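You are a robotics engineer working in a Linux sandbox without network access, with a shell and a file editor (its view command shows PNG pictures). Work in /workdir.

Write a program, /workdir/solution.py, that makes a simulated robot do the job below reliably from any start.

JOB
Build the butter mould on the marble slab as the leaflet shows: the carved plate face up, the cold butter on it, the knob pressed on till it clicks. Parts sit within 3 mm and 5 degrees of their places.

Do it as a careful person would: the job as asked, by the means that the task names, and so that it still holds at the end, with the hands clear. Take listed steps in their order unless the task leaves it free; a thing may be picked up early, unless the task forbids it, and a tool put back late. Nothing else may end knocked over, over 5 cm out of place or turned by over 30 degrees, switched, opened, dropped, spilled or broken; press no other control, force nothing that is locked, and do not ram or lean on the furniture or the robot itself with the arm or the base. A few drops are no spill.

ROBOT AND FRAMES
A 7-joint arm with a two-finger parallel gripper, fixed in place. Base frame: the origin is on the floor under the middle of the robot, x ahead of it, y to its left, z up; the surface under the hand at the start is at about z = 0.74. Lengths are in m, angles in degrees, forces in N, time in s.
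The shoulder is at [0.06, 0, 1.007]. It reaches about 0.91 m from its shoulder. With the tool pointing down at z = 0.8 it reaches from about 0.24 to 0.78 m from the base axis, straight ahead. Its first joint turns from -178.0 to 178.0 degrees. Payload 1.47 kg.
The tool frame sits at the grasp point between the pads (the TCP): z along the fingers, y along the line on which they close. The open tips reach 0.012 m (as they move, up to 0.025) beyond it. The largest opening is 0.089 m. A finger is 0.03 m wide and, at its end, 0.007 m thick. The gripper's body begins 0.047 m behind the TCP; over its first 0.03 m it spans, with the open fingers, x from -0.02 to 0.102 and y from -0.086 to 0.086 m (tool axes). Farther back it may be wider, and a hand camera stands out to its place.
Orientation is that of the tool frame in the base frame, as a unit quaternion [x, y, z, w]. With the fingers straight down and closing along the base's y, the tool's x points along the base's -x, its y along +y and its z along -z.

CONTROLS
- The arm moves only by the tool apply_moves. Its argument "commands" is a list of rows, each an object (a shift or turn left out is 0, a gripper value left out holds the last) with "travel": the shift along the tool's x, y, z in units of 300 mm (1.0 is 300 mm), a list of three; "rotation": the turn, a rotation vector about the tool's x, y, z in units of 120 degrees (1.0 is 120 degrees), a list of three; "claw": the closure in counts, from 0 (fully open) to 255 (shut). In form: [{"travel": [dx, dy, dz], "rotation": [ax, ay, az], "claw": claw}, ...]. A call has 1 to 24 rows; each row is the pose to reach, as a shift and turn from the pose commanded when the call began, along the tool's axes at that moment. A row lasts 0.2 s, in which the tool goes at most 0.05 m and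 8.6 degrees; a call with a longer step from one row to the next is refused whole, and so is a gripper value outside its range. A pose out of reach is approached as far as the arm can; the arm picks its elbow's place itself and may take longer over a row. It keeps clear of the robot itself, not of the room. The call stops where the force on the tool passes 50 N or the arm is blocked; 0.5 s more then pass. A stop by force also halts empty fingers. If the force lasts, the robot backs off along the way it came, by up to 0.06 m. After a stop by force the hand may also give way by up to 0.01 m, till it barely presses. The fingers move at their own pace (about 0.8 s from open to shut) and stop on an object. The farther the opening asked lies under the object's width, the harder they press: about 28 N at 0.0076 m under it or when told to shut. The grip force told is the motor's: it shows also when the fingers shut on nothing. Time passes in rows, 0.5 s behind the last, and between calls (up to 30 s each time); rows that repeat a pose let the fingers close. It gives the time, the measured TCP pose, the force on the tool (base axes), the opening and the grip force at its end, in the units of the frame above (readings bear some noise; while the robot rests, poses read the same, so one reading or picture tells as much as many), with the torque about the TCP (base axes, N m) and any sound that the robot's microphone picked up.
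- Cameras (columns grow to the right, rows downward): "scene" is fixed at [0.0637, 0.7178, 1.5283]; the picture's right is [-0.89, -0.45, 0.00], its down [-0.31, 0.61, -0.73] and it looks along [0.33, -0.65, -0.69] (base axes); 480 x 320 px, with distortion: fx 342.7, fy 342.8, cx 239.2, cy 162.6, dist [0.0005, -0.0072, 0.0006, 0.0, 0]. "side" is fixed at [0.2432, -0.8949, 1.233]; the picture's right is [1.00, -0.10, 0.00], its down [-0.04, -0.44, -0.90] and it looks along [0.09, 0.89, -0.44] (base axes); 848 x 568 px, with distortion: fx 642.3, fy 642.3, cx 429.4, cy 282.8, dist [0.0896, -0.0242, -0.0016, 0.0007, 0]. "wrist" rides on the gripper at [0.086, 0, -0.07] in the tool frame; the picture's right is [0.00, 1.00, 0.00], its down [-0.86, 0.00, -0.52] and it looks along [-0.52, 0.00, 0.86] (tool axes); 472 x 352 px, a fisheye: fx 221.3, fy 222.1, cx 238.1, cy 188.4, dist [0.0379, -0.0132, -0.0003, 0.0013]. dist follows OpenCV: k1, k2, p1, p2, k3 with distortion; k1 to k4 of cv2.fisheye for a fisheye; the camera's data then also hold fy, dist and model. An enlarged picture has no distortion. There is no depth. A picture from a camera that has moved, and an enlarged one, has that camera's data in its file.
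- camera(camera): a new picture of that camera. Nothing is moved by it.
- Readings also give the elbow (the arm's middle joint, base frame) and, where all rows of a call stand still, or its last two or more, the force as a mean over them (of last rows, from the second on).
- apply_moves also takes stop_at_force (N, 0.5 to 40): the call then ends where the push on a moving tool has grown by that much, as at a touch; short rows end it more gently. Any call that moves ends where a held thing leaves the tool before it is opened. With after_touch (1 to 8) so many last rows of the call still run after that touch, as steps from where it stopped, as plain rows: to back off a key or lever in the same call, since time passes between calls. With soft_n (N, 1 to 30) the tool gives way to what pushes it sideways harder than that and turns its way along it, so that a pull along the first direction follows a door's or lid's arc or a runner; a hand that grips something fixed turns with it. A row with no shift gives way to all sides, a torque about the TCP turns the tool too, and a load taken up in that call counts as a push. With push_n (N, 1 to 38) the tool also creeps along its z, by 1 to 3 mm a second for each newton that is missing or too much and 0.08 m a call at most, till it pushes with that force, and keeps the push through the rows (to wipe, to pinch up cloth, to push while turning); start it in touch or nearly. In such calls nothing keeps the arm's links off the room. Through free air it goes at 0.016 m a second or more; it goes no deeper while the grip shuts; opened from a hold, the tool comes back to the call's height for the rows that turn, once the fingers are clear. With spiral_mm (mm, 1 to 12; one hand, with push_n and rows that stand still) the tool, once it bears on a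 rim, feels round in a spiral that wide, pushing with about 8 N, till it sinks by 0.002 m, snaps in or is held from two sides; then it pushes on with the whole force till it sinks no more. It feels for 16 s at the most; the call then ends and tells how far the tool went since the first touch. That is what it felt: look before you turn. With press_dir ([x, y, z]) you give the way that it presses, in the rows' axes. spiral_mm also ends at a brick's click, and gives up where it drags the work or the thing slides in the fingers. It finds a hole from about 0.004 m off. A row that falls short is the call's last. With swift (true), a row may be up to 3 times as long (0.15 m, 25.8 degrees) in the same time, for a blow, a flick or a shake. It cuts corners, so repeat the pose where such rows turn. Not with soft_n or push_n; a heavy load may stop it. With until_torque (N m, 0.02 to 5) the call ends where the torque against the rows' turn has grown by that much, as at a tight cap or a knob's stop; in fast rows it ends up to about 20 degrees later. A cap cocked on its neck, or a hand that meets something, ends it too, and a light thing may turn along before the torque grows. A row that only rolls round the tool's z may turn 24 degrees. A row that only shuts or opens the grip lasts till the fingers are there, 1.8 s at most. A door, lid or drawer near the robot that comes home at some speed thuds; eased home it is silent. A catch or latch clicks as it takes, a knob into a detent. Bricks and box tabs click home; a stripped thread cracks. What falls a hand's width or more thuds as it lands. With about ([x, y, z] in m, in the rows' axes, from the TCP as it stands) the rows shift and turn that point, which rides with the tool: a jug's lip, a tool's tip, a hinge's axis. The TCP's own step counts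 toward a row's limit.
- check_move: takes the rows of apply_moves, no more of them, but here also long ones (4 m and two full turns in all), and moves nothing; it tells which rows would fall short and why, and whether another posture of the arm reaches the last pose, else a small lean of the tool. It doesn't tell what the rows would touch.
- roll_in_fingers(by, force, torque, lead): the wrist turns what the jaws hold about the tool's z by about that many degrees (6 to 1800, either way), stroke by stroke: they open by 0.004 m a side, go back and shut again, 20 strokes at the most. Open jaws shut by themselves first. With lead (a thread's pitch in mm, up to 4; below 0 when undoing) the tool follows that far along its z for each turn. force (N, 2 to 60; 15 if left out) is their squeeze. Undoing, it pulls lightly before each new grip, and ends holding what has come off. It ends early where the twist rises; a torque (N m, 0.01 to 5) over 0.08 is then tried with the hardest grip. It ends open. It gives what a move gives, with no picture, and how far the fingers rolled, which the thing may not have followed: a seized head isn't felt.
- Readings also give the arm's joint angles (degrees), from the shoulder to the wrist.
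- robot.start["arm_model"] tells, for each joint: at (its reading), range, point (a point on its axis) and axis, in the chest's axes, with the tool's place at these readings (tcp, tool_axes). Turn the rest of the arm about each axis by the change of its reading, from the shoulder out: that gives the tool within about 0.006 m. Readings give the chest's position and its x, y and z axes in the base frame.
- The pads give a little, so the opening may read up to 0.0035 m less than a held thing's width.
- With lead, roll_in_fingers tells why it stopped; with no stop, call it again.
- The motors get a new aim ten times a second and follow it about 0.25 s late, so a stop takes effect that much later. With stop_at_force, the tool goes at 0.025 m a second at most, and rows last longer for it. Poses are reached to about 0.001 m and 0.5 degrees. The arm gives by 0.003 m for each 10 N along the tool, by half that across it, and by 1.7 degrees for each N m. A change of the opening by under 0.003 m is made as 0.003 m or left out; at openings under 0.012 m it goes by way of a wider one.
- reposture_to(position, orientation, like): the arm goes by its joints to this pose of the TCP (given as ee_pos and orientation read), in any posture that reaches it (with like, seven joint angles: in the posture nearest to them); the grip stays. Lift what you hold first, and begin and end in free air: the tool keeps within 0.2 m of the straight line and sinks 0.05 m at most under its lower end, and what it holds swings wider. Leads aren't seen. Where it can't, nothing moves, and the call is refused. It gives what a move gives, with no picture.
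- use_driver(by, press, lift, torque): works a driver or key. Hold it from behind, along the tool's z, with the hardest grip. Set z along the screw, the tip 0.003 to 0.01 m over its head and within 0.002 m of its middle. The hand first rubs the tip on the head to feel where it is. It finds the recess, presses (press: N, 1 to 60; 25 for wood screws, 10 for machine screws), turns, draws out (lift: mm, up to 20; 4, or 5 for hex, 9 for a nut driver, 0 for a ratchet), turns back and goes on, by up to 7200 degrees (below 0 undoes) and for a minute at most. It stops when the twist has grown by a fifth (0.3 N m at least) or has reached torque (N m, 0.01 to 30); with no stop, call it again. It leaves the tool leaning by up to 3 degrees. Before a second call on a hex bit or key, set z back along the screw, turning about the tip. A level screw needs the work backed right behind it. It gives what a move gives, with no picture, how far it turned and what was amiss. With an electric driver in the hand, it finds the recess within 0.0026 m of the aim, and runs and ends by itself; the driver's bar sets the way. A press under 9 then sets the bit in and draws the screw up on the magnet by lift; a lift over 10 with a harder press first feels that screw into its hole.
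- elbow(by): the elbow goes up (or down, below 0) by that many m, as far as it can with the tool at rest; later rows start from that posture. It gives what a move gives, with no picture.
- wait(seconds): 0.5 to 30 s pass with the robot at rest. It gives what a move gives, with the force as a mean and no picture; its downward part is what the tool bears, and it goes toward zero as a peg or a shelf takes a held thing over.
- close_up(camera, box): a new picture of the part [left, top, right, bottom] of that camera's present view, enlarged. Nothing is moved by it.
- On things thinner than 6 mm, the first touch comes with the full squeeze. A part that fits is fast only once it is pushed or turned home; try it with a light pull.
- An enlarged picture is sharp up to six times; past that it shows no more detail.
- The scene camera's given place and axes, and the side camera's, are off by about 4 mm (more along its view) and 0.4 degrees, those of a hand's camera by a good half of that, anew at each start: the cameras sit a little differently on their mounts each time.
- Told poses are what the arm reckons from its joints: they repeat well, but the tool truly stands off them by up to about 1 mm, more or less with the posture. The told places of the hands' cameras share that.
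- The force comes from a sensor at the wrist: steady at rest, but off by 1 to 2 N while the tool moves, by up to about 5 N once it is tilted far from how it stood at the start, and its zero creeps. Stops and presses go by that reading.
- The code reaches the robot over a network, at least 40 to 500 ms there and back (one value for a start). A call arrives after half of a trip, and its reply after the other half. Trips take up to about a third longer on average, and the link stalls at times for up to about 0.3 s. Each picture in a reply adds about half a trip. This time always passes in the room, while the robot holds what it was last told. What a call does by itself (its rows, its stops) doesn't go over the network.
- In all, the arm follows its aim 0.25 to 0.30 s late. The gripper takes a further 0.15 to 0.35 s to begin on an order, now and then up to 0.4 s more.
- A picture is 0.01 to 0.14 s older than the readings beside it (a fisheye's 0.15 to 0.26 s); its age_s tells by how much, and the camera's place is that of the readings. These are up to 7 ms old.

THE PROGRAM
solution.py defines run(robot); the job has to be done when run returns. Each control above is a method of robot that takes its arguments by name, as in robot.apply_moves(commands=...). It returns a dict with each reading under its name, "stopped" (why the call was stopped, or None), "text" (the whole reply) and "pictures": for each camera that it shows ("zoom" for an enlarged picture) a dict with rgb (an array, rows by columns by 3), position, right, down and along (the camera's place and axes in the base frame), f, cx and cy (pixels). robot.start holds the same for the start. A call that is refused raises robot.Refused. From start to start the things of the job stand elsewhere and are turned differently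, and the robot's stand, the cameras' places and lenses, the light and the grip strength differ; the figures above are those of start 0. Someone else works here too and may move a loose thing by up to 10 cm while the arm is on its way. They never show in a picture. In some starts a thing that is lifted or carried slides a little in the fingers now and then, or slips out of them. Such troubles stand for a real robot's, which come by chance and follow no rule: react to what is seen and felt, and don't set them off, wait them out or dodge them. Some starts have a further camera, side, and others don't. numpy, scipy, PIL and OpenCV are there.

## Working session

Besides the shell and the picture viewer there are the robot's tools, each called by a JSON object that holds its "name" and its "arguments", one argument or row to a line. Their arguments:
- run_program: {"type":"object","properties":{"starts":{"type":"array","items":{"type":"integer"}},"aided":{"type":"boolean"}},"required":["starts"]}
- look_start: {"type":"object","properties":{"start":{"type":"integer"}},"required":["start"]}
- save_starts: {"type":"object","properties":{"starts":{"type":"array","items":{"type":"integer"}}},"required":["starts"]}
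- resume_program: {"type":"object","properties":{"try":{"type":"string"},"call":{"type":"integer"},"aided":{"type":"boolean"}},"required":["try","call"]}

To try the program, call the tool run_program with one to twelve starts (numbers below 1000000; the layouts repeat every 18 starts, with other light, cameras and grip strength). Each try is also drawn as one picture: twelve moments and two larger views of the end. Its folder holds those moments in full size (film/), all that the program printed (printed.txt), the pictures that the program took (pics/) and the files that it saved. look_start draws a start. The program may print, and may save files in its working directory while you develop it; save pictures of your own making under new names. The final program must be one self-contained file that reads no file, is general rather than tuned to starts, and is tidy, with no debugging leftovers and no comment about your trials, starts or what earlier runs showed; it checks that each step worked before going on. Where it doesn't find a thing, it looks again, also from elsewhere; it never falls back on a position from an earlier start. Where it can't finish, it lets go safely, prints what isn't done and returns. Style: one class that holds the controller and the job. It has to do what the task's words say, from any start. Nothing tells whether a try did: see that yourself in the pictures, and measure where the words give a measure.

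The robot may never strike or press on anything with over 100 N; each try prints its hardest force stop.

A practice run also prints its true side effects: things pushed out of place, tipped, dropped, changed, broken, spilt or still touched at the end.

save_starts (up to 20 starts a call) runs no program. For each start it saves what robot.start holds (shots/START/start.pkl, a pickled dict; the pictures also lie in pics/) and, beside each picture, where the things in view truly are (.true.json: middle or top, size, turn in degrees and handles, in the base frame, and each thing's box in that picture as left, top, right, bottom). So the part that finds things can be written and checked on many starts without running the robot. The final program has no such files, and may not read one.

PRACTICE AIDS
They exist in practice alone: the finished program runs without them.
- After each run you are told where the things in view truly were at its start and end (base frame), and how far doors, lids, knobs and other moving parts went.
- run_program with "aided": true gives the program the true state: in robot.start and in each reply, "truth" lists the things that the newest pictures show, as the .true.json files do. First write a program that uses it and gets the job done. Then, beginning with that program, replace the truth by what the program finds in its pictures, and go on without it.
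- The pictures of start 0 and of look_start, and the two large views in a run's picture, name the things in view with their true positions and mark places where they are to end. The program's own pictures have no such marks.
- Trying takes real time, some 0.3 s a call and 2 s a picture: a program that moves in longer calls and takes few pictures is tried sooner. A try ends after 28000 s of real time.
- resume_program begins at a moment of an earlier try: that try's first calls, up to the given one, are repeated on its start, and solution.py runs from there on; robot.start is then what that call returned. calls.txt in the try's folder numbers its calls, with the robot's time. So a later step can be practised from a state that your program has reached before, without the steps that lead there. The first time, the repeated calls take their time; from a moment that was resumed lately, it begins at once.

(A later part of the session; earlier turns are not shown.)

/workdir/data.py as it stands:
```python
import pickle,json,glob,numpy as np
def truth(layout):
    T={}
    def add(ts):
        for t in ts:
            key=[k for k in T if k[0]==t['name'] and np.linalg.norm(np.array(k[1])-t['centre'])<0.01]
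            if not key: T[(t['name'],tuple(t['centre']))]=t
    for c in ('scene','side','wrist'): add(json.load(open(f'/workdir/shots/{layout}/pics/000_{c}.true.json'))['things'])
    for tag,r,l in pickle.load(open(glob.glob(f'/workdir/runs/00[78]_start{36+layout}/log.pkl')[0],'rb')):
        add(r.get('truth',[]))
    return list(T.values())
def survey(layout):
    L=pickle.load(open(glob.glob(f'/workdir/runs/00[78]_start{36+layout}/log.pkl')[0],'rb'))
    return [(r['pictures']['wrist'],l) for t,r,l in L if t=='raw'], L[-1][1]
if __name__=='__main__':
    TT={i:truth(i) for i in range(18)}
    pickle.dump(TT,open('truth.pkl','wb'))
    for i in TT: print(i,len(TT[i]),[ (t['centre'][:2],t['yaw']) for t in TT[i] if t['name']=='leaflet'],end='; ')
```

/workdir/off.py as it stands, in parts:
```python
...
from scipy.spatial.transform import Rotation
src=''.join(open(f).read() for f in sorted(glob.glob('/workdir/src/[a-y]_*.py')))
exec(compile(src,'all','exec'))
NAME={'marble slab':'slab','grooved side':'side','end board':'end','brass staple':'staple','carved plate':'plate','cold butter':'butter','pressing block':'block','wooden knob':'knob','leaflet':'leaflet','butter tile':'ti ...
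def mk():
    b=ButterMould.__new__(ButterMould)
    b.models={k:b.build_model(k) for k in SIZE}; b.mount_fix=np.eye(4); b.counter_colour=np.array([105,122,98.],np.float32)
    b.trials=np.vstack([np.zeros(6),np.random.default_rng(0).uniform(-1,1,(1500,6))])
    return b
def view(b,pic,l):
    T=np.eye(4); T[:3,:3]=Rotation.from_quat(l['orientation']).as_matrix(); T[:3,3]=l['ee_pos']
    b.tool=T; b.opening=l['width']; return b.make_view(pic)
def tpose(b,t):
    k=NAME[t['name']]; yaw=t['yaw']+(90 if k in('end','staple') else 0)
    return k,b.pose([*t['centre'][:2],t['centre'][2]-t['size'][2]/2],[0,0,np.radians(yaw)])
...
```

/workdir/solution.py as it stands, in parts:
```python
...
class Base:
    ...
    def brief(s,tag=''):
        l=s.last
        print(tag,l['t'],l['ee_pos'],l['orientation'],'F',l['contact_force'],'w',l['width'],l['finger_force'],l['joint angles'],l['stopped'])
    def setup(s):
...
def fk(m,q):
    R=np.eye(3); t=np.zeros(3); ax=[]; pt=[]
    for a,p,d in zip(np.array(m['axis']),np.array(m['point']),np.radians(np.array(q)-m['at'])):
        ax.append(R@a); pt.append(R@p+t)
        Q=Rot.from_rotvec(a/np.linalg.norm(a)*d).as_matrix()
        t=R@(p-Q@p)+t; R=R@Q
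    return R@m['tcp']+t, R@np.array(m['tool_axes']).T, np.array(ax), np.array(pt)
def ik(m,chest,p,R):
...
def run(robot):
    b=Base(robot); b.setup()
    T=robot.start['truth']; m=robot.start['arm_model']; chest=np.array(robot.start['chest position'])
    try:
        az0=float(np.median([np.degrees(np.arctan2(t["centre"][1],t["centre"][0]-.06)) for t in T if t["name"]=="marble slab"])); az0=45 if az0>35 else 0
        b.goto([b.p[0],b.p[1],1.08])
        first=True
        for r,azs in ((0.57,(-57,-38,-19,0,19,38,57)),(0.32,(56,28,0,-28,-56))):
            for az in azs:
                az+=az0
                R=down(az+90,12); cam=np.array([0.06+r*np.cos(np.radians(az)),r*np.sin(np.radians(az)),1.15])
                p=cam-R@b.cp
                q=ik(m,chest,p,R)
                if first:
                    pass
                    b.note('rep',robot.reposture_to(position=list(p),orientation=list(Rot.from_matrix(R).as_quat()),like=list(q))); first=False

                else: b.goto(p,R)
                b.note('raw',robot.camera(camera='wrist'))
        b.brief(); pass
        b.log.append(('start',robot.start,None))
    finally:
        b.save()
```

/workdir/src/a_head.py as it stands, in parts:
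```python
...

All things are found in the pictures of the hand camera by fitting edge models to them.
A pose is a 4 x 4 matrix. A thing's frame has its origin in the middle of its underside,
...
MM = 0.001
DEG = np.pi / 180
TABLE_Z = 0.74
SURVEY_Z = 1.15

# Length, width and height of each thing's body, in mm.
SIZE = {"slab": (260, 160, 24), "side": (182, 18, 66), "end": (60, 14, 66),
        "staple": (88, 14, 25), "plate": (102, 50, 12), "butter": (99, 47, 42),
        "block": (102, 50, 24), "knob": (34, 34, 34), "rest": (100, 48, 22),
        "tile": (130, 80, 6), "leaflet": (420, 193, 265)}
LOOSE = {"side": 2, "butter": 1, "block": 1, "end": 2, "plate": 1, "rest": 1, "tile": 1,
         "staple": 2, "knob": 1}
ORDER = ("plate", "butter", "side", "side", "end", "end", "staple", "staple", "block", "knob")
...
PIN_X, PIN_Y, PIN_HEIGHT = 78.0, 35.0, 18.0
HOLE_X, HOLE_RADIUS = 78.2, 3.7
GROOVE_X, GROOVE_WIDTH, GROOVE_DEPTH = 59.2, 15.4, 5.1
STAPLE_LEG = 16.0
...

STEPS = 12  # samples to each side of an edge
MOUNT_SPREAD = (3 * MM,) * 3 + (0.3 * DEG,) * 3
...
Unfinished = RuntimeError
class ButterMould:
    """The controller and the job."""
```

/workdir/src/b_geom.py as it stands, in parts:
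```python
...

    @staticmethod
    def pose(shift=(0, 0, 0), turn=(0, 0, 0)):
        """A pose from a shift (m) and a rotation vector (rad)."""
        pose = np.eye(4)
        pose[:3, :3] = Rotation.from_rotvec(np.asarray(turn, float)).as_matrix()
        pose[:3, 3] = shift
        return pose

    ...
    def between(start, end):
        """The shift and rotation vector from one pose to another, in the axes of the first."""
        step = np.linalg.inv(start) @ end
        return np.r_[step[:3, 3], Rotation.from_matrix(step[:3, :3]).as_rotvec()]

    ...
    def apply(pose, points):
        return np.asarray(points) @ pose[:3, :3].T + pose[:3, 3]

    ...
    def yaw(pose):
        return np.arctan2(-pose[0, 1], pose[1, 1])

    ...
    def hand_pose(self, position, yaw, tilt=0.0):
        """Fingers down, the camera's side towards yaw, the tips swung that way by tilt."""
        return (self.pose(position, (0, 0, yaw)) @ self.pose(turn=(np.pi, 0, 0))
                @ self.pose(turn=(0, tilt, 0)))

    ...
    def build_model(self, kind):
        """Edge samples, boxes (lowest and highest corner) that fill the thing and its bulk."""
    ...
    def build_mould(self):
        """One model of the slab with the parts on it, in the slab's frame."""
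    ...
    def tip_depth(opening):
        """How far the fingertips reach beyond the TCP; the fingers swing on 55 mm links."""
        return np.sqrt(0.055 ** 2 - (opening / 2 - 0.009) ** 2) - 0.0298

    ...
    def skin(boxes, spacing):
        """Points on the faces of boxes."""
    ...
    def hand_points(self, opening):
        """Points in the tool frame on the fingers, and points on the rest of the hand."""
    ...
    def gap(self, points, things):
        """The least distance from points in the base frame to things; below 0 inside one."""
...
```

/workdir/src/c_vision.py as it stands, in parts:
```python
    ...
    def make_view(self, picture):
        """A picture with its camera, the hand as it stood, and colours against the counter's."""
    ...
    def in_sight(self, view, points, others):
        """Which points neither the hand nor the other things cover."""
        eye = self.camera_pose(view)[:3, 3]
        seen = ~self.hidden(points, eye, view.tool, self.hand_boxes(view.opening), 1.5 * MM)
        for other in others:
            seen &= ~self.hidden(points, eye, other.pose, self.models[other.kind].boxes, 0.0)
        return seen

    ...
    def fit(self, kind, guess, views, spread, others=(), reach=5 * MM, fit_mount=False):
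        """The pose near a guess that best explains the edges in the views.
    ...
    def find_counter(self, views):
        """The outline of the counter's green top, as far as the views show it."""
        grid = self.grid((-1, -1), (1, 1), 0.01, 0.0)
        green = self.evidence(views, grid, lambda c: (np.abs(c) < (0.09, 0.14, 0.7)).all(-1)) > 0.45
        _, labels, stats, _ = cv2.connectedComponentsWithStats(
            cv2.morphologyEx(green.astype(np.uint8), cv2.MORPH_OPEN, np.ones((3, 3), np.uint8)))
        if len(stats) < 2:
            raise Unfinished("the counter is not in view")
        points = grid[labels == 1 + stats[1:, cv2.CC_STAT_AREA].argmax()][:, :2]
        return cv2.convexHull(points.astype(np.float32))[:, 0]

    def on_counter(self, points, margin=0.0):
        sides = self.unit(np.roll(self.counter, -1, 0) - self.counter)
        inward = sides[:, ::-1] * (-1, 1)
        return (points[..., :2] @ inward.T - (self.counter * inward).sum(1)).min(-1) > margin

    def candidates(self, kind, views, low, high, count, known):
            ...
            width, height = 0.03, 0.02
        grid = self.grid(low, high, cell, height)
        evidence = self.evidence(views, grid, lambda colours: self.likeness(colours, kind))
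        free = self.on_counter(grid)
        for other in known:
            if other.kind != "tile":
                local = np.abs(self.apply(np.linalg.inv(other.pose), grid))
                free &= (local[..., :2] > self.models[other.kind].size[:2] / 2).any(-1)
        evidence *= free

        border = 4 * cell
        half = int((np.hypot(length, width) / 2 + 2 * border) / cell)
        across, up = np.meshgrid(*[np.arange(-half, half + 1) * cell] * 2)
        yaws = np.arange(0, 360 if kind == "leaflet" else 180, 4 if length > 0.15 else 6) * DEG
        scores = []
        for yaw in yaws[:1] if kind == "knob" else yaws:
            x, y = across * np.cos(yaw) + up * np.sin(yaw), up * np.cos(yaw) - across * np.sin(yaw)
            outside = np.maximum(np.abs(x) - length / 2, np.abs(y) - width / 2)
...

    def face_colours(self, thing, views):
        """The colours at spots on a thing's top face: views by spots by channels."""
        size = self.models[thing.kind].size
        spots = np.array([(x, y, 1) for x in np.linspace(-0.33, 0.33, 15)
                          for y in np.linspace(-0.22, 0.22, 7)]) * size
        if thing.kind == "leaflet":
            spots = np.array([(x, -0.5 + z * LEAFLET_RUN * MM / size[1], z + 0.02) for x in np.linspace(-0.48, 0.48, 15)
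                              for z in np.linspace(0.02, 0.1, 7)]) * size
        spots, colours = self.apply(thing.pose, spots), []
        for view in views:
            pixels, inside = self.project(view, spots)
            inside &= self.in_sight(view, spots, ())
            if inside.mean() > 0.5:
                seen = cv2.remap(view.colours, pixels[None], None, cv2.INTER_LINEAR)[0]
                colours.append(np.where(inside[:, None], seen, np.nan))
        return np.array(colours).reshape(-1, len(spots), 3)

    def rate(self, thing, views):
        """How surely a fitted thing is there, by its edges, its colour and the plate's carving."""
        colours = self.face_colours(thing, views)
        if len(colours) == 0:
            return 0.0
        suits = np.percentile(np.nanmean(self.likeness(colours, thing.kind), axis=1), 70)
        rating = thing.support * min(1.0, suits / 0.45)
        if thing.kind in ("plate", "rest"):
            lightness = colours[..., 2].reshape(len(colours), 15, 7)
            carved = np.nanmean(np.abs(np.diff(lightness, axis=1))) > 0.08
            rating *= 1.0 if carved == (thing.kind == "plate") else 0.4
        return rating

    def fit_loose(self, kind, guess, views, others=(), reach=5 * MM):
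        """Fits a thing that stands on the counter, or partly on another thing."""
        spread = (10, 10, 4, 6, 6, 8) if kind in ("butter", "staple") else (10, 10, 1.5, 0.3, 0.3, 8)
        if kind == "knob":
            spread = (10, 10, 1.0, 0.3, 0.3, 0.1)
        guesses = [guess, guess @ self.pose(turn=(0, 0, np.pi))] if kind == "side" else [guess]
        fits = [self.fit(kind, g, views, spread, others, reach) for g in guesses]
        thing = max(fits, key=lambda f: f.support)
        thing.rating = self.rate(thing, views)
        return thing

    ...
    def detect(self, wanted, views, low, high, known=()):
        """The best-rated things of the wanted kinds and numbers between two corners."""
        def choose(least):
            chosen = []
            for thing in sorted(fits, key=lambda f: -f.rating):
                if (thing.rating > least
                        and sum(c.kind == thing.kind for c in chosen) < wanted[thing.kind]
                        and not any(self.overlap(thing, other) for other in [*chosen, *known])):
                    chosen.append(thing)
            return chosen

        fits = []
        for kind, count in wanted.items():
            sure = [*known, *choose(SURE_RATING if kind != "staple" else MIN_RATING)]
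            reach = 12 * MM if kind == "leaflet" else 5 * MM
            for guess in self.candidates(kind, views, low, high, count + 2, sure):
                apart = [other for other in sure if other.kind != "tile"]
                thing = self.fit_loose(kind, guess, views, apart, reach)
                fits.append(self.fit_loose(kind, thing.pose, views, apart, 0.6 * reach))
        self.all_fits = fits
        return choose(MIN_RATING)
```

View /workdir/v/a.png

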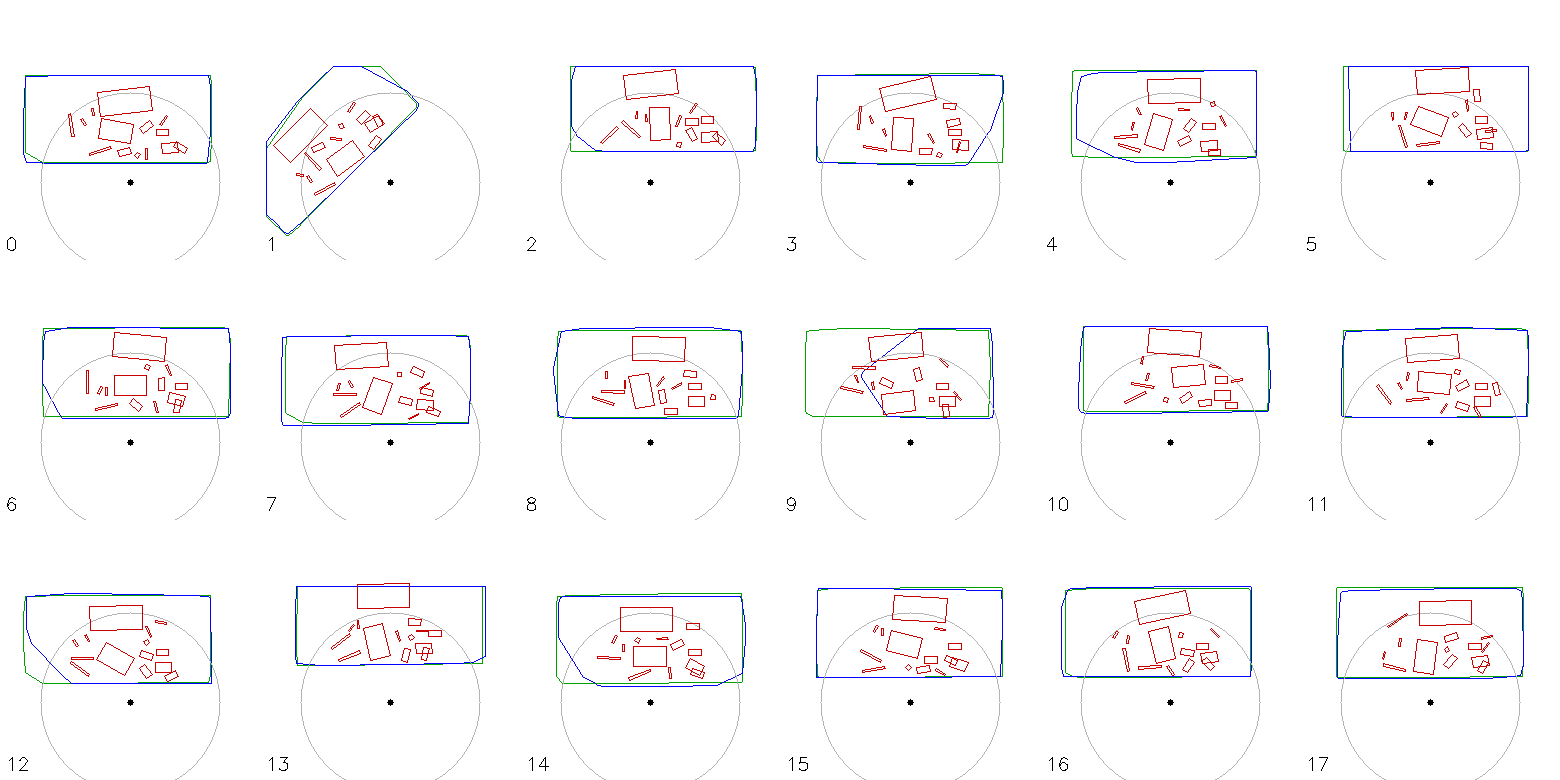

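```bash
cd /workdir; python3 - <<'E'
import re
p='src/a_head.py'; s=open(p).read()
s=s.replace('''STEPS = 12 ''','''# For each part, in mm: the height of the fingertips over its underside, how far off its middle it
# may be taken, and the heights over its seat of the first look and of its first possible touch.
TIPS = {"plate": 2, "butter": 14, "side": 56, "end": 56, "staple": 17, "block": 13.5, "knob": 15}
OFF_MIDDLE = {"plate": 28, "butter": 16, "side": 30, "end": 7, "staple": 20, "block": 24, "knob": 0}
HOVER = {"plate": 30, "butter": 25, "side": 68, "end": 80, "staple": 30, "block": 34, "knob": 24}
ENTRY = {"plate": 0, "butter": 0, "side": 18, "end": 66, "staple": 16, "block": 12, "knob": 9}
# The parts that a part fits into.
MATES = {"end": ("side",), "staple": ("side",), "block": ("side", "end"), "knob": ("block",)}

FULL_OPENING = 0.0889
TRAVEL_Z = TABLE_Z + 0.085  # nothing that stands loose on the counter is this high

STEPS = 12 ''')
s=s.replace('''    """The controller and the job."""
''','''    """The controller and the job."""

    def __init__(self, robot):
        self.robot = robot
        self.models = {kind: self.build_model(kind) for kind in SIZE}
        self.hand_skins = {}
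        self.trials = np.vstack([np.zeros(6), np.random.default_rng(0).uniform(-1, 1, (1500, 6))])
        self.counter_colour = np.array([105, 122, 98], np.float32)
        self.mount_fix = np.eye(4)
        self.reply = self.tool = self.opening = None
        self.read(robot.start)
        self.chest = np.array(robot.start["chest position"])
        self.shoulder = self.chest + robot.start["arm_model"]["point"][0]
        self.lens = robot.start["pictures"]["wrist"]
        self.mount = np.linalg.inv(self.tool) @ self.make_view(self.lens).told
        self.counter = None  # its outline
        self.mould = None  # the slab with the built parts
        self.built = []  # parts with their seats in the slab's frame
        self.things = []  # everything else on the counter
        self.held = None  # a part with its pose in the tool frame
''')
open(p,'w').write(s)
p='src/b_geom.py'; s=open(p).read()
s=s.replace("pose[:3, :3] = Rotation.from_rotvec(np.asarray(turn, float)).as_matrix()","pose[:3, :3] = cv2.Rodrigues(np.array(turn, float))[0]")
s=s.replace('''    @staticmethod
    def raised(''','''    @staticmethod
    def wrapped(angle):
        return (angle + np.pi) % (2 * np.pi) - np.pi

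    @staticmethod
    def raised(''')
open(p,'w').write(s)
p='src/c_vision.py'; s=open(p).read()
s=s.replace("def face_colours(self, thing, views):","def face_colours(self, thing, views, others):").replace("inside &= self.in_sight(view, spots, ())","inside &= self.in_sight(view, spots, others)")
s=s.replace("def rate(self, thing, views):","def rate(self, thing, views, others):").replace("colours = self.face_colours(thing, views)","colours = self.face_colours(thing, views, others)").replace("self.rate(thing, views)","self.rate(thing, views, others)")
s=s.replace("        self.all_fits = fits\n","        self.all_fits = fits  #DBG\n")
s=s.replace('grid = self.grid((-1, -1), (1, 1), 0.01, 0.0)','grid = self.grid((-1.1, -1.1), (1.1, 1.1), 0.01, 0.0)')
s=s.replace('''        evidence *= free
''','''        evidence *= free & (np.linalg.norm(grid[..., :2] - self.shoulder[:2], axis=-1) < FARTHEST)
''')
open(p,'w').write(s)
p='src/a_head.py'; s=open(p).read()
s=s.replace("SURVEY_Z = 1.15\n","SURVEY_Z = 1.15\nFARTHEST = 0.95  # things are sought up to this far from the shoulder's axis\n")
open(p,'w').write(s)
E
cat > src/d_arm.py <<'E'

    # ------------------------------------------------------------------ the arm

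    def read(self, reply):
        """Keeps the readings of a reply and tells whether its call ran to the end."""
        self.reply, self.opening = reply, reply["width"]
        self.tool = self.pose(reply["ee_pos"], Rotation.from_quat(reply["orientation"]).as_rotvec())
        return reply["stopped"] is None

    def follow(self, poses, **options):
        """Takes the tool through poses that lie a row apart; False if it was stopped."""
        poses = [self.tool, *poses, poses[-1]]
        for first in range(1, len(poses), 20):
            steps = [self.between(poses[first - 1], pose) for pose in poses[first:first + 20]]
            rows = [{"travel": (step[:3] / 0.3).tolist(), "rotation": (step[3:] / (120 * DEG)).tolist()}
                    for step in steps]
            if not self.read(self.robot.apply_moves(commands=rows, **options)):
                self.log("stopped", self.reply["stopped"], self.reply["ee_pos"], self.reply["contact_force"])  #DBG
                return False
        return True

    def glide(self, target, pace=0.015, **options):
        """Moves the tool in a straight line, by pace (m) a row."""
        step = self.between(self.tool, target)
        count = 1 + int(max(np.linalg.norm(step[:3]) / pace, np.linalg.norm(step[3:]) / (5 * DEG)))
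        return self.follow([self.tool @ self.pose(step[:3] * k / count, step[3:] * k / count)
                            for k in range(1, count + 1)], **options)

    def settle(self, target, points):
        """Creeps till points that ride with the tool stand over their places for a target pose."""
        def miss():
            return np.abs(self.apply(self.tool, points) - self.apply(target, points))[:, :2].max()

        for gain in (1.0, 0.7, 0.6, 0.6, 0.5, 0.5, 0.5, 0.4, 0.4):
            step = gain * self.between(self.tool, target)
            if not self.glide(self.tool @ self.pose(step[:3], step[3:]), 0.008):
                return False
            if miss() < 0.3 * MM:
                break
        self.log("settle", gain, miss() / MM)  #DBG
        return True

    def grip(self, opening):
        claw = int(round(255 * np.clip(1 - opening / FULL_OPENING, 0, 1)))
        self.read(self.robot.apply_moves(commands=[{"claw": claw}] * 2))

    def polar(self, tool):
        """A tool pose as radius, azimuth, height, heading against the azimuth, and lean."""
        x, y = tool[:2, 3] - self.shoulder[:2]
        azimuth, heading = np.arctan2(y, x), self.yaw(tool) + np.pi
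        lean = self.between(self.hand_pose(tool[:3, 3], heading), tool)[3:]
        return np.r_[np.hypot(x, y), azimuth, tool[2, 3], self.wrapped(heading - azimuth), lean]

    def from_polar(self, polar):
        radius, azimuth, height, heading = polar[:4]
        x, y = self.shoulder[:2] + radius * np.array([np.cos(azimuth), np.sin(azimuth)])
        return self.hand_pose((x, y, height), azimuth + heading) @ self.pose(turn=polar[4:])

    def posture(self, tool):
        """The joint angles (degrees) that reach a tool pose with the elbow on top, or None."""
        arm = self.robot.start["arm_model"]
        home = self.pose(arm["tcp"])
        home[:3, :3] = np.transpose(arm["tool_axes"])
        _, azimuth, _, heading = self.polar(tool)[:4] / DEG
        angles, free = np.array([azimuth, 10, 0, 110, 0, 60, -heading]), [0, 1, 3, 4, 5, 6]
        for _ in range(30):
            chain, axes, points = self.pose(self.chest), [], []
            for axis, point, turn in zip(np.array(arm["axis"]), arm["point"], (angles - arm["at"]) * DEG):
                axes.append(chain[:3, :3] @ axis)
                points.append(self.apply(chain, point))
                chain = chain @ self.pose(point, axis * turn) @ self.pose(np.negative(point))
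            reached = chain @ home
            error = self.between(reached, tool).reshape(2, 3) @ reached[:3, :3].T * [[1], [0.2]]
            if np.linalg.norm(error) < 0.5 * MM:
                low, high = np.transpose(arm["range"])
                return angles if ((angles > low + 5) & (angles < high - 5)).all() else None
            jacobian = np.hstack([np.cross(axes, reached[:3, 3] - points), 0.2 * np.array(axes)])[free].T
            step = jacobian.T @ np.linalg.solve(jacobian @ jacobian.T + 1e-4 * np.eye(6), error.ravel()) / DEG
            angles[free] += step * min(1, 20 / np.abs(step).max())
        return None

    def reachable(self, tool):
        """Whether the arm reaches a tool pose with something to spare."""
        polar = self.polar(tool)
        polar[0] += 0.008 if polar[0] > 0.4 else -0.008
        return polar[0] > 0.17 and self.posture(self.from_polar(polar)) is not None

    # ------------------------------------------------------------------ ways through the air

    def obstacles(self, *but):
        return [thing for thing in [self.mould, *self.things]
                if thing is not None and not any(thing is other for other in but)]

    def moving_points(self):
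        """Points in the tool frame on the hand and on what it holds."""
        points = list(self.hand_points(self.opening))
        if self.held is not None:
            points.append(self.apply(self.held.pose, self.skin(self.models[self.held.kind].bulk, 15 * MM)))
        return np.vstack(points)

    def clearance(self, tool, points, things):
        """The gap between points in the tool frame and things; a wall may rise behind the counter."""
        points = self.apply(tool, points)
        far = points[np.linalg.norm(points[:, :2] - self.shoulder[:2], axis=1) > 0.78]
        return self.gap(points, things) if self.on_counter(far).all() else 0.0

    def route(self, target):
        """Tool poses, a row apart, that lead over and round all things to a target, or None."""
        points, things = self.moving_points(), self.obstacles()
        start, goal = self.polar(self.tool), self.polar(target)
        hang = max(tool[2, 3] - self.apply(tool, points)[:, 2].min() for tool in (self.tool, target))
        pace = 0.025 if self.held is not None else 0.04
        for rise, inward in sorted(itertools.product((0, 0.02, 0.04, 0.06, 0.09, 0.15), (0, 0.06, 0.12, 0.2)), key=sum):
            ends = np.array([start, goal])
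            ends[:, 2] = np.maximum(ends[:, 2], TRAVEL_Z + hang + rise)
            inner = ends.copy()
            inner[:, 0] = np.minimum(inner[:, 0], max(ends[:, 0].max() - inward, 0.25))
            corners, poses, clear = [start, ends[0], *inner, ends[1], goal], [], True
            for leg, (a, b) in enumerate(zip(corners, corners[1:])):
                step = b - a
                length = np.linalg.norm([step[0], max(a[0], b[0]) * step[1], step[2]])
                turn = abs(step[1] + step[3]) + np.linalg.norm(step[4:])
                count = int(np.ceil(max(length / pace, turn / (7 * DEG)) - 1e-6))
                part = [self.from_polar(a + step * k / count) for k in range(1, count + 1)]
                poses += part
                if 0 < leg < 4:
                    clear = clear and all(self.clearance(pose, points, things) > 0.01 for pose in part)
            if clear and all(self.posture(self.from_polar(corner)) is not None for corner in ends):
                return poses or [target]
        return None

    def travel(self, target):
        """Takes the tool to a pose by a free way; False if there is none or it was stopped."""
        poses = self.route(target)
        if poses is None:
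            self.log("no route", target[:3, 3])  #DBG
            return False
        if not self.follow(poses):
            return False
        if abs(self.reply["joint angles"][2]) > 12:
            self.log("elbow", self.reply["joint angles"])  #DBG
            self.read(self.robot.elbow(by=0.2))
            self.log("elbow", self.reply["joint angles"], self.reply["stopped"])  #DBG
        return np.linalg.norm(self.tool[:3, 3] - target[:3, 3]) < 0.015

    def take_posture(self, target):
        """Rises well over all things and goes by the joints to a high pose, elbow on top."""
        polar = self.polar(self.tool)
        polar[[0, 2]] = min(polar[0], 0.55), max(polar[2], SURVEY_Z - 0.07)
        self.glide(self.from_polar(polar), 0.04)
        self.read(self.robot.reposture_to(
            position=target[:3, 3].tolist(), like=self.posture(target).tolist(),
            orientation=Rotation.from_matrix(target[:3, :3]).as_quat().tolist()))

    # ------------------------------------------------------------------ looking

    def look(self):
        return self.make_view(self.robot.camera(camera="wrist")["pictures"]["wrist"])

    def look_at(self, *things):
        """An enlarged view of things, or the whole view where they fill it."""
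        points = np.vstack([self.apply(thing.pose, self.models[thing.kind].points) for thing in things])
        camera = self.tool @ self.mount @ self.mount_fix
        pixels = self.pixels(self.lens, self.apply(np.linalg.inv(camera), points))
        size = self.lens["rgb"].shape[1::-1]
        low, high = np.clip(pixels.min(0) - 14, 0, size), np.clip(pixels.max(0) + 14, 0, size)
        if (high - low).max() > 0.65 * size[0] or (high - low).min() < 24:
            return self.look()
        box = [int(value) for value in (*low, *high)]
        return self.make_view(self.robot.close_up(camera="wrist", box=box)["pictures"]["zoom"])

    def viewpoint(self, point, distance, heading):
        """The tool pose, fingers down, from which the camera looks at a point."""
        tool = self.hand_pose((0, 0, 0), heading)
        tool[:3, 3] = point - self.apply(tool @ self.mount, (0, 0, distance))
        return tool

    def sweep(self, skew):
        """Views of the counter from two arcs high above it."""
        grid = self.grid(self.shoulder - 0.6, self.shoulder + 0.6, 0.02, 0.0).reshape(-1, 3)
        near = grid[self.on_counter(grid) & (np.linalg.norm((grid - self.shoulder)[:, :2], axis=1) < 0.6)]
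        x, y, _ = near.mean(0) - self.shoulder
        spots = [(0.57, angle) for angle in range(-57, 58, 19)] + [(0.32, angle) for angle in range(56, -57, -28)]
        views = []
        for radius, angle in spots:
            camera = self.from_polar([radius, np.arctan2(y, x) + (angle + skew) * DEG, SURVEY_Z,
                                      (90 - 3 * skew) * DEG, 0, 12 * DEG, 0])
            tool = camera @ self.pose(-self.mount[:3, 3])
            if not views:
                self.take_posture(tool)
            elif not self.travel(tool):
                continue
            views.append(self.look())
        return views

    def calibrate(self, views):
        """Finds how the camera truly sits on its mount, from views all round the slab."""
        middle = self.apply(self.mould.pose, (0, 0, SIZE["slab"][2] * MM))
        azimuth, close = self.polar(self.mould.pose)[1], []
        for heading in np.array([135, 45, -45, -135]) * DEG + azimuth:
            for distance in (0.27, 0.33):
                tool = self.viewpoint(middle, distance, heading)
                if (self.reachable(tool) and self.clearance(tool, self.moving_points(), self.obstacles()) > 0.03
                        and self.travel(tool)):
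                    close.append(self.look_at(self.mould))
                    break
        for some, reach in ((views, 5 * MM), (views + close, 4 * MM), (views + close, 2 * MM), (views + close, 2 * MM)):
            level = self.pose((*self.mould.pose[:2, 3], TABLE_Z), (0, 0, self.yaw(self.mould.pose)))
            self.mould.pose = self.fit("mould", level, some, (10, 10, 0.3, 0.1, 0.1, 3), self.things,
                                       reach, fit_mount=True).pose
        self.log("calibrated", len(close), self.mmdeg(self.mount_fix), self.mmdeg(self.mould.pose))  #DBG

    def survey(self):
        """Finds the slab and all loose things; looks again from elsewhere while parts are missing."""
        wanted = {kind: count - sum(part.kind == kind for part in self.built) for kind, count in LOOSE.items()}
        wanted = {kind: count for kind, count in wanted.items() if count}
        views = []
        for skew in (0, 9, -9):
            views += self.sweep(skew)
            self.counter = self.find_counter(views)
            corners = self.counter.min(0), self.counter.max(0)
            if self.mould is None:
                large = self.detect({"slab": 1, "leaflet": 1}, views, *corners)
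                slabs = [thing for thing in large if thing.kind == "slab"]
                if not slabs:
                    continue
                self.things = [thing for thing in large if thing.kind == "leaflet"]
                self.build_mould()
                self.mould = SimpleNamespace(kind="mould", pose=slabs[0].pose)
                self.calibrate(views)
            leaflets = [thing for thing in self.things if thing.kind == "leaflet"]
            self.things = leaflets + self.detect(wanted, views, *corners, [self.mould, *leaflets])
            self.log("survey", *[f"{t.kind}:{t.rating:.2f}@{t.pose[0, 3]:.3f},{t.pose[1, 3]:.3f}" for t in self.things])  #DBG
            if all(sum(thing.kind == kind for thing in self.things) == count
                   for kind, count in wanted.items() if kind in ORDER):
                return
        if self.mould is None:
            raise Unfinished("the slab was not found")
E
cat > src/e_job.py <<'E'

    # ------------------------------------------------------------------ planning

    def seat_between(self, x):
        """The seat across both sides, at their grooves or holes that lie near x (mm) on the slab."""
        a, b = (self.apply(side.seat, (x * MM * np.sign(side.seat[0, 0]), 0, 0))
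                for side in self.built if side.kind == "side")
        dx, dy, _ = (a - b) * np.sign(a[1] - b[1])
        return self.pose((*(a + b)[:2] / 2, SIZE["slab"][2] * MM), (0, 0, np.arctan2(dy, dx)))

    def seats(self, kind):
        """The places of the parts of a kind in the slab's frame, by the parts as they sit."""
        floor = self.pose((0, 0, SIZE["slab"][2] * MM))
        if kind == "plate":
            return [floor]
        if kind == "butter":
            return [self.raised(floor, SIZE["plate"][2] * MM)]
        if kind == "side":
            return [floor @ self.pose(turn=(0, 0, turn)) @ self.pose((0, PIN_Y * MM, 0)) for turn in (0, np.pi)]
        if kind == "end":
            return [self.seat_between(x) for x in (-GROOVE_X, GROOVE_X)]
        if kind == "staple":
            return [self.raised(self.seat_between(x), (SIZE["side"][2] - STAPLE_LEG) * MM) for x in (-HOLE_X, HOLE_X)]
        if kind == "block":
            sides, ends = ([part.seat for part in self.built if part.kind == k] for k in ("side", "end"))
            return [self.pose((np.mean(ends, axis=0)[0, 3], np.mean(sides, axis=0)[1, 3],
                               floor[2, 3] + (SIZE["plate"][2] + SIZE["butter"][2]) * MM),
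                              (0, 0, np.mean([np.arctan(side[1, 0] / side[0, 0]) for side in sides])))]
        return [self.pose(self.apply(part.seat, (0, 0, SIZE["block"][2] * MM)))
                for part in self.built if part.kind == "block"]

    def free_seats(self, kind):
        """The numbers of the seats of a kind that are not taken."""
        taken = [part.number for part in self.built if part.kind == kind]
        return [number for number in range(LOOSE[kind]) if number not in taken]

    def goal(self, plan):
        """The pose in the base frame in which a plan leaves its part."""
        return self.mould.pose @ self.seats(plan.kind)[plan.number] @ self.pose(turn=(0, 0, plan.turn))

    @staticmethod
    def turns(kind):
        """The turns about its upright axis that leave a part looking the same."""
        return np.arange(0, 360, {"side": 360, "knob": 30}.get(kind, 180)) * DEG

    def grasps(self, kind):
        """Costs and tool poses in a part's frame, the cheapest first."""
        depth = self.tip_depth((SIZE[kind][1] - 2) * MM)
        grasps = []
        for heading, tilt, share in itertools.product(
                self.turns("knob" if kind == "knob" else "plate"), (0, 8, -8, 16, -16, 25, -25),
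                (0, 0.5, -0.5, 1, -1) if OFF_MIDDLE[kind] else (0,)):
            tips = np.array([share * OFF_MIDDLE[kind], 0, TIPS[kind] + 15 * np.sin(abs(tilt) * DEG)]) * MM
            grasps.append((abs(tilt) / 8 + 1.5 * abs(share),
                           self.hand_pose(tips, heading, tilt * DEG) @ self.pose((0, 0, -depth))))
        return sorted(grasps, key=lambda grasp: grasp[0])

    def awkwardness(self, tool, lift, opening, things):
        """The cost of having the open hand at a pose and lifting it from there; inf if it can't."""
        if not (self.reachable(self.raised(tool, lift)) and self.reachable(tool)):
            return np.inf
        fingers, body = (self.clearance(tool, points, things) / MM for points in self.hand_points(opening))
        if fingers < 1.0 or body < 3.0:
            return np.inf
        heading = abs(self.polar(tool)[3]) / DEG
        return max(0, 5 - fingers) + max(0, 15 - body) / 3 + max(0, heading - 120) / 40

    def plan(self, part):
        """The cheapest way to take a part and seat it, or None."""
        kind, best = part.kind, None
        width, others = SIZE[kind][1] * MM, self.obstacles(part)
        for cost, grasp in self.grasps(kind):
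            if best is not None and cost >= best.cost:
                break
            lift = TRAVEL_Z - part.pose[2, 3]
            taking, opening = min((self.awkwardness(part.pose @ grasp, lift, width + 2 * margin * MM, others)
                                   + (9 - margin) / 5, width + 2 * margin * MM) for margin in (9, 6, 4))
            if taking == np.inf:
                continue
            for number, turn in itertools.product(self.free_seats(kind), self.turns(kind)):
                plan = SimpleNamespace(kind=kind, grasp=grasp, opening=opening, number=number, turn=turn)
                tool = self.goal(plan) @ grasp
                swing = abs(self.polar(tool)[3] - self.polar(part.pose @ grasp)[3])
                plan.cost = cost + taking + 0.1 * swing + self.awkwardness(
                    tool, HOVER[kind] * MM + 0.03, width + 8 * MM, self.obstacles(part, self.mould))
                if plan.cost < (np.inf if best is None else best.cost):
                    best = plan
        return best

    # ------------------------------------------------------------------ taking and seating

    def refit(self, thing, views):
        """Corrects the pose of a loose thing from close views; False if they do not show it."""
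        others = [other for other in self.obstacles(thing) if other.kind != "tile"]
        fitted = self.fit_loose(thing.kind, thing.pose, views, others, 8 * MM)
        fitted = self.fit_loose(thing.kind, fitted.pose, views, others, 3 * MM)
        self.log("refit", thing.kind, fitted.support, fitted.rating, self.mmdeg(np.linalg.inv(thing.pose) @ fitted.pose))  #DBG
        if fitted.rating < 0.5:
            return False
        thing.pose = fitted.pose
        return True

    def close_on(self, kind):
        """Grips a part, the butter only lightly; False if the fingers find something else."""
        width = SIZE[kind][1] * MM
        self.grip(width - (1.6 if kind == "butter" else 10) * MM)
        self.log("grip", self.opening / MM, self.reply["finger_force"])  #DBG
        return -4.5 * MM < self.opening - width < 2 * MM

    def take(self, part, plan):
        """Takes a part up; False if it was not where it had been seen."""
        kind = part.kind
        self.grip(plan.opening)
        over = (SIZE[kind][2] - TIPS[kind] + 8) * MM
        high = max(over + 0.02, TRAVEL_Z - TABLE_Z - TIPS[kind] * MM)
        if not (self.travel(self.raised(part.pose @ plan.grasp, high)) and self.refit(part, [self.look_at(part)])):
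            return False
        above = self.pose((0, 0, over)) @ plan.grasp
        if not (self.glide(part.pose @ above, stop_at_force=6) and self.refit(part, [self.look_at(part)])):
            return False
        if np.linalg.norm((part.pose @ above - self.tool)[:3, 3]) > 0.7 * MM:
            self.glide(part.pose @ above)
        if not self.glide(part.pose @ plan.grasp, 0.004, stop_at_force=4):
            return False
        self.log("at grasp", self.mmdeg(np.linalg.inv(part.pose @ plan.grasp) @ self.tool))  #DBG
        in_hand = np.linalg.inv(self.tool) @ part.pose
        if not self.close_on(kind):
            self.grip(plan.opening)
            return False
        self.things.remove(part)
        self.held = SimpleNamespace(kind=kind, pose=self.centred(in_hand, plan.grasp))
        return self.glide(self.raised(self.tool, 0.02), 0.005)

    def centred(self, in_hand, grasp):
        """A part's pose in the tool frame as the closed fingers leave it."""
        step = self.between(np.eye(4), grasp @ in_hand)
        free = np.array([1, 0, 1, 0, 1, 0])
        if grasp[1, 1] ** 2 < 0.99:
            return np.linalg.inv(grasp)
        return np.linalg.inv(grasp) @ self.pose(*(step * free).reshape(2, 3))

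    def sight(self, plan):
        """Measures the held part and the mould in the same views; False if they are not seen."""
        kind = self.held.kind
        part = SimpleNamespace(kind=kind, pose=self.tool @ self.held.pose)
        views = [self.look(), self.look_at(part, SimpleNamespace(kind=kind, pose=self.goal(plan)))]
        spread = (3, 3, 3, 0.5, 0.5, 0.1) if kind == "knob" else (5, 0.7, 4, 0.3, 5, 0.5)
        for reach in (6 * MM, 2 * MM):
            part = self.fit(kind, part.pose, views, spread, (), reach)
        mould = self.mould
        for reach in (4 * MM, 2 * MM):
            mould = self.fit("mould", mould.pose, views, (3, 3, 1, 0.15, 0.15, 1), [part, *self.things], reach)
        self.log("sight", part.support, self.mmdeg(np.linalg.inv(self.tool @ self.held.pose) @ part.pose), mould.support, self.mmdeg(np.linalg.inv(self.mould.pose) @ mould.pose))  #DBG
        if part.support < 0.4 or mould.support < 0.4:
            return False
        self.held.pose, self.mould.pose = np.linalg.inv(self.tool) @ part.pose, mould.pose
        for member in self.built:
            if member.kind in MATES.get(kind, ()):
                self.measure(member, views, [part], (0.7, 0.7, 0.2, 0.3, 0.1, 0.4), 1.5 * MM)
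        self.build_mould()
        return True

    def measure(self, member, views, others, spread, reach):
        """Corrects the seat of a part of the mould from views, and gives the fit's support."""
        others = others + [SimpleNamespace(kind=part.kind, pose=self.mould.pose @ part.seat)
                           for part in self.built if part is not member]
        fitted = self.fit(member.kind, self.mould.pose @ member.seat, views, spread, others, reach)
        self.log("  measure", member.kind, fitted.support, self.mmdeg(np.linalg.inv(self.mould.pose) @ fitted.pose))  #DBG
        if fitted.support > 0.4:
            member.seat = np.linalg.inv(self.mould.pose) @ fitted.pose
        return fitted.support

    def seating(self, plan, height):
        """The tool pose that has the held part at a height (mm) over its seat."""
        return self.raised(self.goal(plan), height * MM) @ np.linalg.inv(self.held.pose)

    def line_up(self, plan, height):
        """Brings the held part exactly over its seat, at a height (mm)."""
        corners = np.array([(-1, -1, 0), (-1, 1, 0), (1, -1, 0), (1, 1, 0)]) * self.models[plan.kind].size / 2
        return self.settle(self.seating(plan, height), self.apply(self.held.pose, corners))

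    def lower(self, plan, force):
        """Lowers the held part till it bears; tells how high (mm) it then is over its seat."""
        def height():
            return ((self.tool @ self.held.pose)[2, 3] - self.goal(plan)[2, 3]) / MM

        self.glide(self.raised(self.tool, -(height() + 2.5) * MM), 0.003, stop_at_force=force)
        self.log("lowered", height(), self.reply["contact_force"], self.reply["wrist_torque"])  #DBG
        return height()

    def insert(self, plan):
        """Puts the held part in its seat; False if it does not go in."""
        kind = plan.kind
        if not (self.travel(self.seating(plan, HOVER[kind])) and self.sight(plan)):
            return False
        if not self.line_up(plan, HOVER[kind] - 3):
            return False
        for _ in range(4):
            if not (self.glide(self.seating(plan, ENTRY[kind] + 3), 0.005, stop_at_force=5)
                    and self.sight(plan) and self.line_up(plan, ENTRY[kind] + 3)):
                return False
            height = self.lower(plan, 3)
            if kind == "knob":
                return self.press_knob(plan)
            if 1.2 < height < ENTRY[kind] - 3:
                height = self.lower(plan, 8)
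            if height < 1.2:
                return True
        return False

    def press_knob(self, plan):
        self.lower(plan, 30)
        self.log(self.reply["text"])  #DBG
        return "click" in self.reply["text"]

    def let_go(self):
        """Opens the fingers a little and lifts them off."""
        kind, self.held = self.held.kind, None
        self.grip((SIZE[kind][1] + 8) * MM)
        self.glide(self.raised(self.tool, (SIZE[kind][2] - TIPS[kind] + 25) * MM), 0.008)

    def confirm(self, plan):
        """Looks at a part that was let go; it is built if it sits in its place."""
        goal = self.goal(plan)
        part = SimpleNamespace(kind=plan.kind, number=plan.number, seat=np.linalg.inv(self.mould.pose) @ goal)
        self.built.append(part)
        self.build_mould()
        views = [self.look(), self.look_at(SimpleNamespace(kind=plan.kind, pose=goal))]
        self.mould.pose = self.fit("mould", self.mould.pose, views, (3, 3, 1, 0.15, 0.15, 1), self.things, 2 * MM).pose
        seat = part.seat
        self.measure(part, views, [], (2, 2, 2, 2, 2, 2), 3 * MM)
        self.log("confirm", plan.kind, self.mmdeg(np.linalg.inv(seat) @ part.seat))  #DBG
        self.build_mould()
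        return True

    def add(self, kind):
        """Builds in one part of a kind."""
        for _ in range(4):
            plans = [(self.plan(part), part) for part in self.things if part.kind == kind]
            plans = [pair for pair in plans if pair[0] is not None]
            if plans:
                plan, part = min(plans, key=lambda pair: pair[0].cost)
                self.log("PLAN", kind, plan.cost, self.mmdeg(plan.grasp), plan.opening, plan.number, plan.turn / DEG)  #DBG
                if self.take(part, plan):
                    if not self.insert(plan):
                        raise Unfinished(f"the {kind} does not go in")
                    self.let_go()
                    if self.confirm(plan):
                        return
                if self.held is not None:
                    raise Unfinished(f"the {kind} was lost")
            self.glide(self.raised(self.tool, 0.08))
            self.survey()
        raise Unfinished(f"the {kind} could not be built in")

    def run(self):
        try:
            self.counter = self.find_counter([self.make_view(picture) for picture in self.robot.start["pictures"].values()])
            self.survey()
            for kind in ORDER:
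                self.add(kind)
        except (Unfinished, self.robot.Refused) as reason:
            print(f"Not done: {', '.join(ORDER[len(self.built):])} ({reason}).")
        self.glide(self.raised(self.tool, 0.08))


def run(robot):
    ButterMould(robot).run()
E
cat > src/z_dev.py <<'E'


import pickle, time, traceback
class Tap:
    def __init__(s, robot):
        s.r = robot; s.start = robot.start; s.Refused = robot.Refused; s.calls = [("start", {}, s.pack(robot.start))]
    def pack(s, res):
        res = dict(res)
        res["pictures"] = {k: {**p, "rgb": cv2.imencode(".png", np.ascontiguousarray(p["rgb"]))[1]} for k, p in (res.get("pictures") or {}).items()}
        return res
    def __getattr__(s, name):
        def call(**kw):
            try:
                res = getattr(s.r, name)(**kw)
            except s.Refused as e:
                s.calls.append((name, kw, {"refused": str(e)})); raise
            s.calls.append((name, kw, s.pack(res)))
            return res
        return call
LOG = []
def _log(self, *a):
    def f(x):
        if isinstance(x, (float, np.floating)): return f"{x:.3g}"
        if isinstance(x, np.ndarray): return "[" + " ".join(f"{v:.2f}" for v in x.ravel()) + "]"
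        return str(x)
    LOG.append(f"{len(getattr(self.robot, 'calls', [0])) - 1:4d} " + " ".join(f(x) for x in a))
ButterMould.log = _log
ButterMould.mmdeg = lambda self, T: self.between(np.eye(4), T) / np.repeat([MM, DEG], 3)
def run(robot):
    tap = Tap(robot); t0 = time.process_time()
    try:
        ButterMould(tap).run()
    except Exception:
        LOG.append(traceback.format_exc()); print(traceback.format_exc()[-600:])
    finally:
        LOG.append(f"cpu {time.process_time() - t0:.0f}")
        open("log.txt", "w").write("\n".join(LOG) + "\n")
        pickle.dump(tap.calls, open("tap.pkl", "wb"))
E
cat > build.py <<'E'
import glob,sys,re
src=''.join(open(f).read() for f in sorted(glob.glob('/workdir/src/[a-y]_*.py')))
if 'final' in sys.argv: src=''.join(l for l in src.splitlines(True) if '#DBG' not in l)
else: src+=open('/workdir/src/z_dev.py').read()
compile(src,'s','exec'); open('/workdir/solution.py','w').write(src); print(len(src.splitlines()),'lines')
E
python3 - <<'E'
s=open('/workdir/off.py').read()
s=s.replace("sorted(glob.glob('/workdir/src/[a-y]_*.py'))","sorted(glob.glob('/workdir/src/[a-z]_*.py'))")
a=s.index('def mk():'); b=s.index('def view(')
s=s[:a]+'''def mk(i=0):
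    return ButterMould(SimpleNamespace(start=pickle.load(open(f'/workdir/shots/{i}/start.pkl','rb')),Refused=KeyError))
'''+s[b:]
open('/workdir/off.py','w').write(s)
E
cat > t8.py <<'E'
from off import *
import data,sys,time
TT=pickle.load(open('truth.pkl','rb'))
for i in range(18):
    b=mk(i); V,_=data.survey(i); b.counter=b.find_counter([view(b,p,l) for p,l in V])
    things=[SimpleNamespace(kind=k,pose=P) for k,P in (tpose(b,t) for t in TT[i])]
    b.build_mould(); b.mould=SimpleNamespace(kind='mould',pose=[t for t in things if t.kind=='slab'][0].pose); b.things=[t for t in things if t.kind!='slab']
    out=[]; t0=time.time()
    for kind in ORDER:
        plans=[(b.plan(p),p) for p in b.things if p.kind==kind]
        ok=[x for x in plans if x[0]]
        if not ok:
            part=plans[0][1]; out.append(f'**{kind} NONE r={b.polar(part.pose)[0]:.2f}'); plan=SimpleNamespace(number=b.free_seats(kind)[0])
        else:
            plan,part=min(ok,key=lambda x:x[0].cost)
            g=plan.grasp; tilt=np.degrees(np.arccos(-g[2,2]))
            b.opening=plan.opening; b.held=None; r1=b.route(b.raised(part.pose@g,.07))
            b.tool=b.raised(part.pose@g,.02); b.things=[t for t in b.things if t is not part]; b.held=SimpleNamespace(kind=kind,pose=np.linalg.inv(g)); b.opening=SIZE[kind][1]*MM
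            r2=b.route(b.seating(plan,HOVER[kind])); b.tool=b.seating(plan,35); b.held=None
            out.append(f"{kind[:3]} {plan.cost:.1f}"+(f" t{tilt:.0f}" if tilt>1 else '')+(f" x{g[0,3]*1000:.0f}" if abs(g[0,3])>.001 and tilt<1 else '')+('' if r1 else ' **R1')+(f' h{max(p[2,3] for p in r2)*1000-740:.0f}' if r2 else ' **R2'))
        b.things=[t for t in b.things if t is not part]
        b.built.append(SimpleNamespace(kind=kind,number=plan.number,seat=b.seats(kind)[plan.number])); b.build_mould()
    print(i,f'{time.time()-t0:.0f}s',' | '.join(out),flush=True)
E
OMP_NUM_THREADS=1 python3 t8.py
```

```text
0 6s pla 0.1 h110 | but 0.1 h123 | sid 0.0 h173 | sid 0.1 h186 | end 0.0 h186 | end 5.3 t25 h230 | sta 0.0 h146 | sta 0.1 h167 | blo 0.1 h162 | kno 1.0 t8 h168
1 2s pla 0.1 h110 | but 0.1 h123 | sid 0.1 h173 | sid 0.2 h186 | end 0.0 h185 | end 1.0 t8 h188 | sta 0.0 h147 | sta 0.1 h147 | blo 0.0 h149 | kno 0.0 h166
2 2s pla 0.1 h110 | but 0.2 h123 | sid 0.0 h173 | sid 0.2 h186 | end 0.1 h186 | end 0.1 h186 | sta 0.1 h147 | sta 0.2 h147 | blo 0.1 h149 | kno 0.0 h166
3 2s pla 0.1 h110 | but 0.1 h123 | sid 0.1 h186 | sid 0.1 h173 | end 0.1 h186 | end 0.2 h186 | sta 0.0 h147 | sta 0.1 h146 | blo 0.1 h149 | kno 0.0 h166
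4 3s pla 0.0 h110 | but 0.0 h123 | sid 0.1 h173 | sid 0.4 h173 | end 0.1 h186 | end 0.1 h186 | sta 0.0 h146 | sta 0.4 h167 | blo 0.0 h149 | kno 1.0 t8 h168
5 3s pla 0.0 h110 | but 0.1 h123 | sid 0.0 h173 | sid 0.2 h186 | end 0.0 h186 | end 0.0 h186 | sta 0.0 h147 | sta 0.1 h146 | blo 3.2 t25 h153 | kno 0.0 h166
6 2s pla 0.1 h110 | but 0.1 h123 | sid 0.0 h173 | sid 0.2 h173 | end 0.0 h185 | end 0.1 h186 | sta 0.1 h146 | sta 0.4 h147 | blo 0.1 h149 | kno 0.0 h166
7 2s pla 0.1 h110 | but 0.0 h123 | sid 0.1 h173 | sid 0.1 h186 | end 0.1 h186 | end 0.1 h186 | sta 0.1 h147 | sta 1.6 x20 h146 | blo 0.1 h149 | kno 0.0 h166
8 2s pla 0.1 h110 | but 0.1 h123 | sid 0.0 h173 | sid 0.4 h173 | end 0.1 h186 | end 0.1 h186 | sta 0.1 h147 | sta 0.1 h147 | blo 0.0 h149 | kno 0.0 h166
9 2s pla 0.1 h110 | but 0.0 h123 | sid 0.1 h173 | sid 1.0 x-15 h173 | end 0.0 h185 | end 0.1 h186 | sta 0.1 h146 | sta 0.1 h147 | blo 0.1 h149 | kno 0.0 h166
10 2s pla 0.0 h110 | but 0.1 h123 | sid 0.1 h173 | sid 0.1 h173 | end 0.1 h185 | end 0.1 h186 | sta 0.1 h146 | sta 1.1 t8 h169 | blo 0.1 h149 | kno 0.0 h166
11 2s pla 0.0 h110 | but 0.0 h123 | sid 0.0 h173 | sid 0.1 h186 | end 0.0 h186 | end 0.0 h186 | sta 0.0 h147 | sta 0.1 h146 | blo 0.1 h162 | kno 0.0 h166
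12 2s pla 0.0 h110 | but 0.1 h123 | sid 0.0 h173 | sid 0.8 h173 | end 0.1 h186 | end 0.4 h185 | sta 0.0 h146 | sta 0.7 h147 | blo 0.1 h149 | kno 0.0 h166
13 2s pla 0.0 h110 | but 0.0 h123 | sid 0.1 h173 | sid 0.2 h173 | end 0.0 h186 | end 0.1 h186 | sta 0.0 h147 | sta 0.1 h147 | blo 0.1 h149 | kno 0.0 h166
14 2s pla 0.1 h110 | but 0.1 h123 | sid 0.0 h173 | sid 0.1 h173 | end 0.0 h186 | end 0.1 h186 | sta 0.1 h147 | sta 0.8 h147 | blo 0.1 h149 | kno 0.0 h166
15 2s pla 0.1 h110 | but 0.1 h123 | sid 0.0 h173 | sid 0.2 h186 | end 0.0 h186 | end 0.1 h186 | sta 0.1 h147 | sta 0.5 h147 | blo 0.1 h162 | kno 0.0 h166
16 1s pla 0.0 h110 | but 0.1 h123 | sid 0.1 h173 | sid 0.2 h186 | end 0.0 h186 | end 0.1 h186 | sta 0.0 h146 | sta 0.7 h147 | blo 0.1 h149 | kno 0.0 h166
17 2s pla 0.0 h110 | but 0.1 h123 | sid 0.1 h173 | sid 1.2 t8 h175 | end 0.1 h185 | end 0.1 h186 | sta 0.1 h146 | sta 0.1 h147 | blo 0.1 h162 | kno 0.0 h166
```

```bash
cd /workdir; sed -i 's/        self.things.remove(part)/        self.things = self.obstacles(part, self.mould)/' src/e_job.py; python3 build.py
```

```text
1193 lines
```

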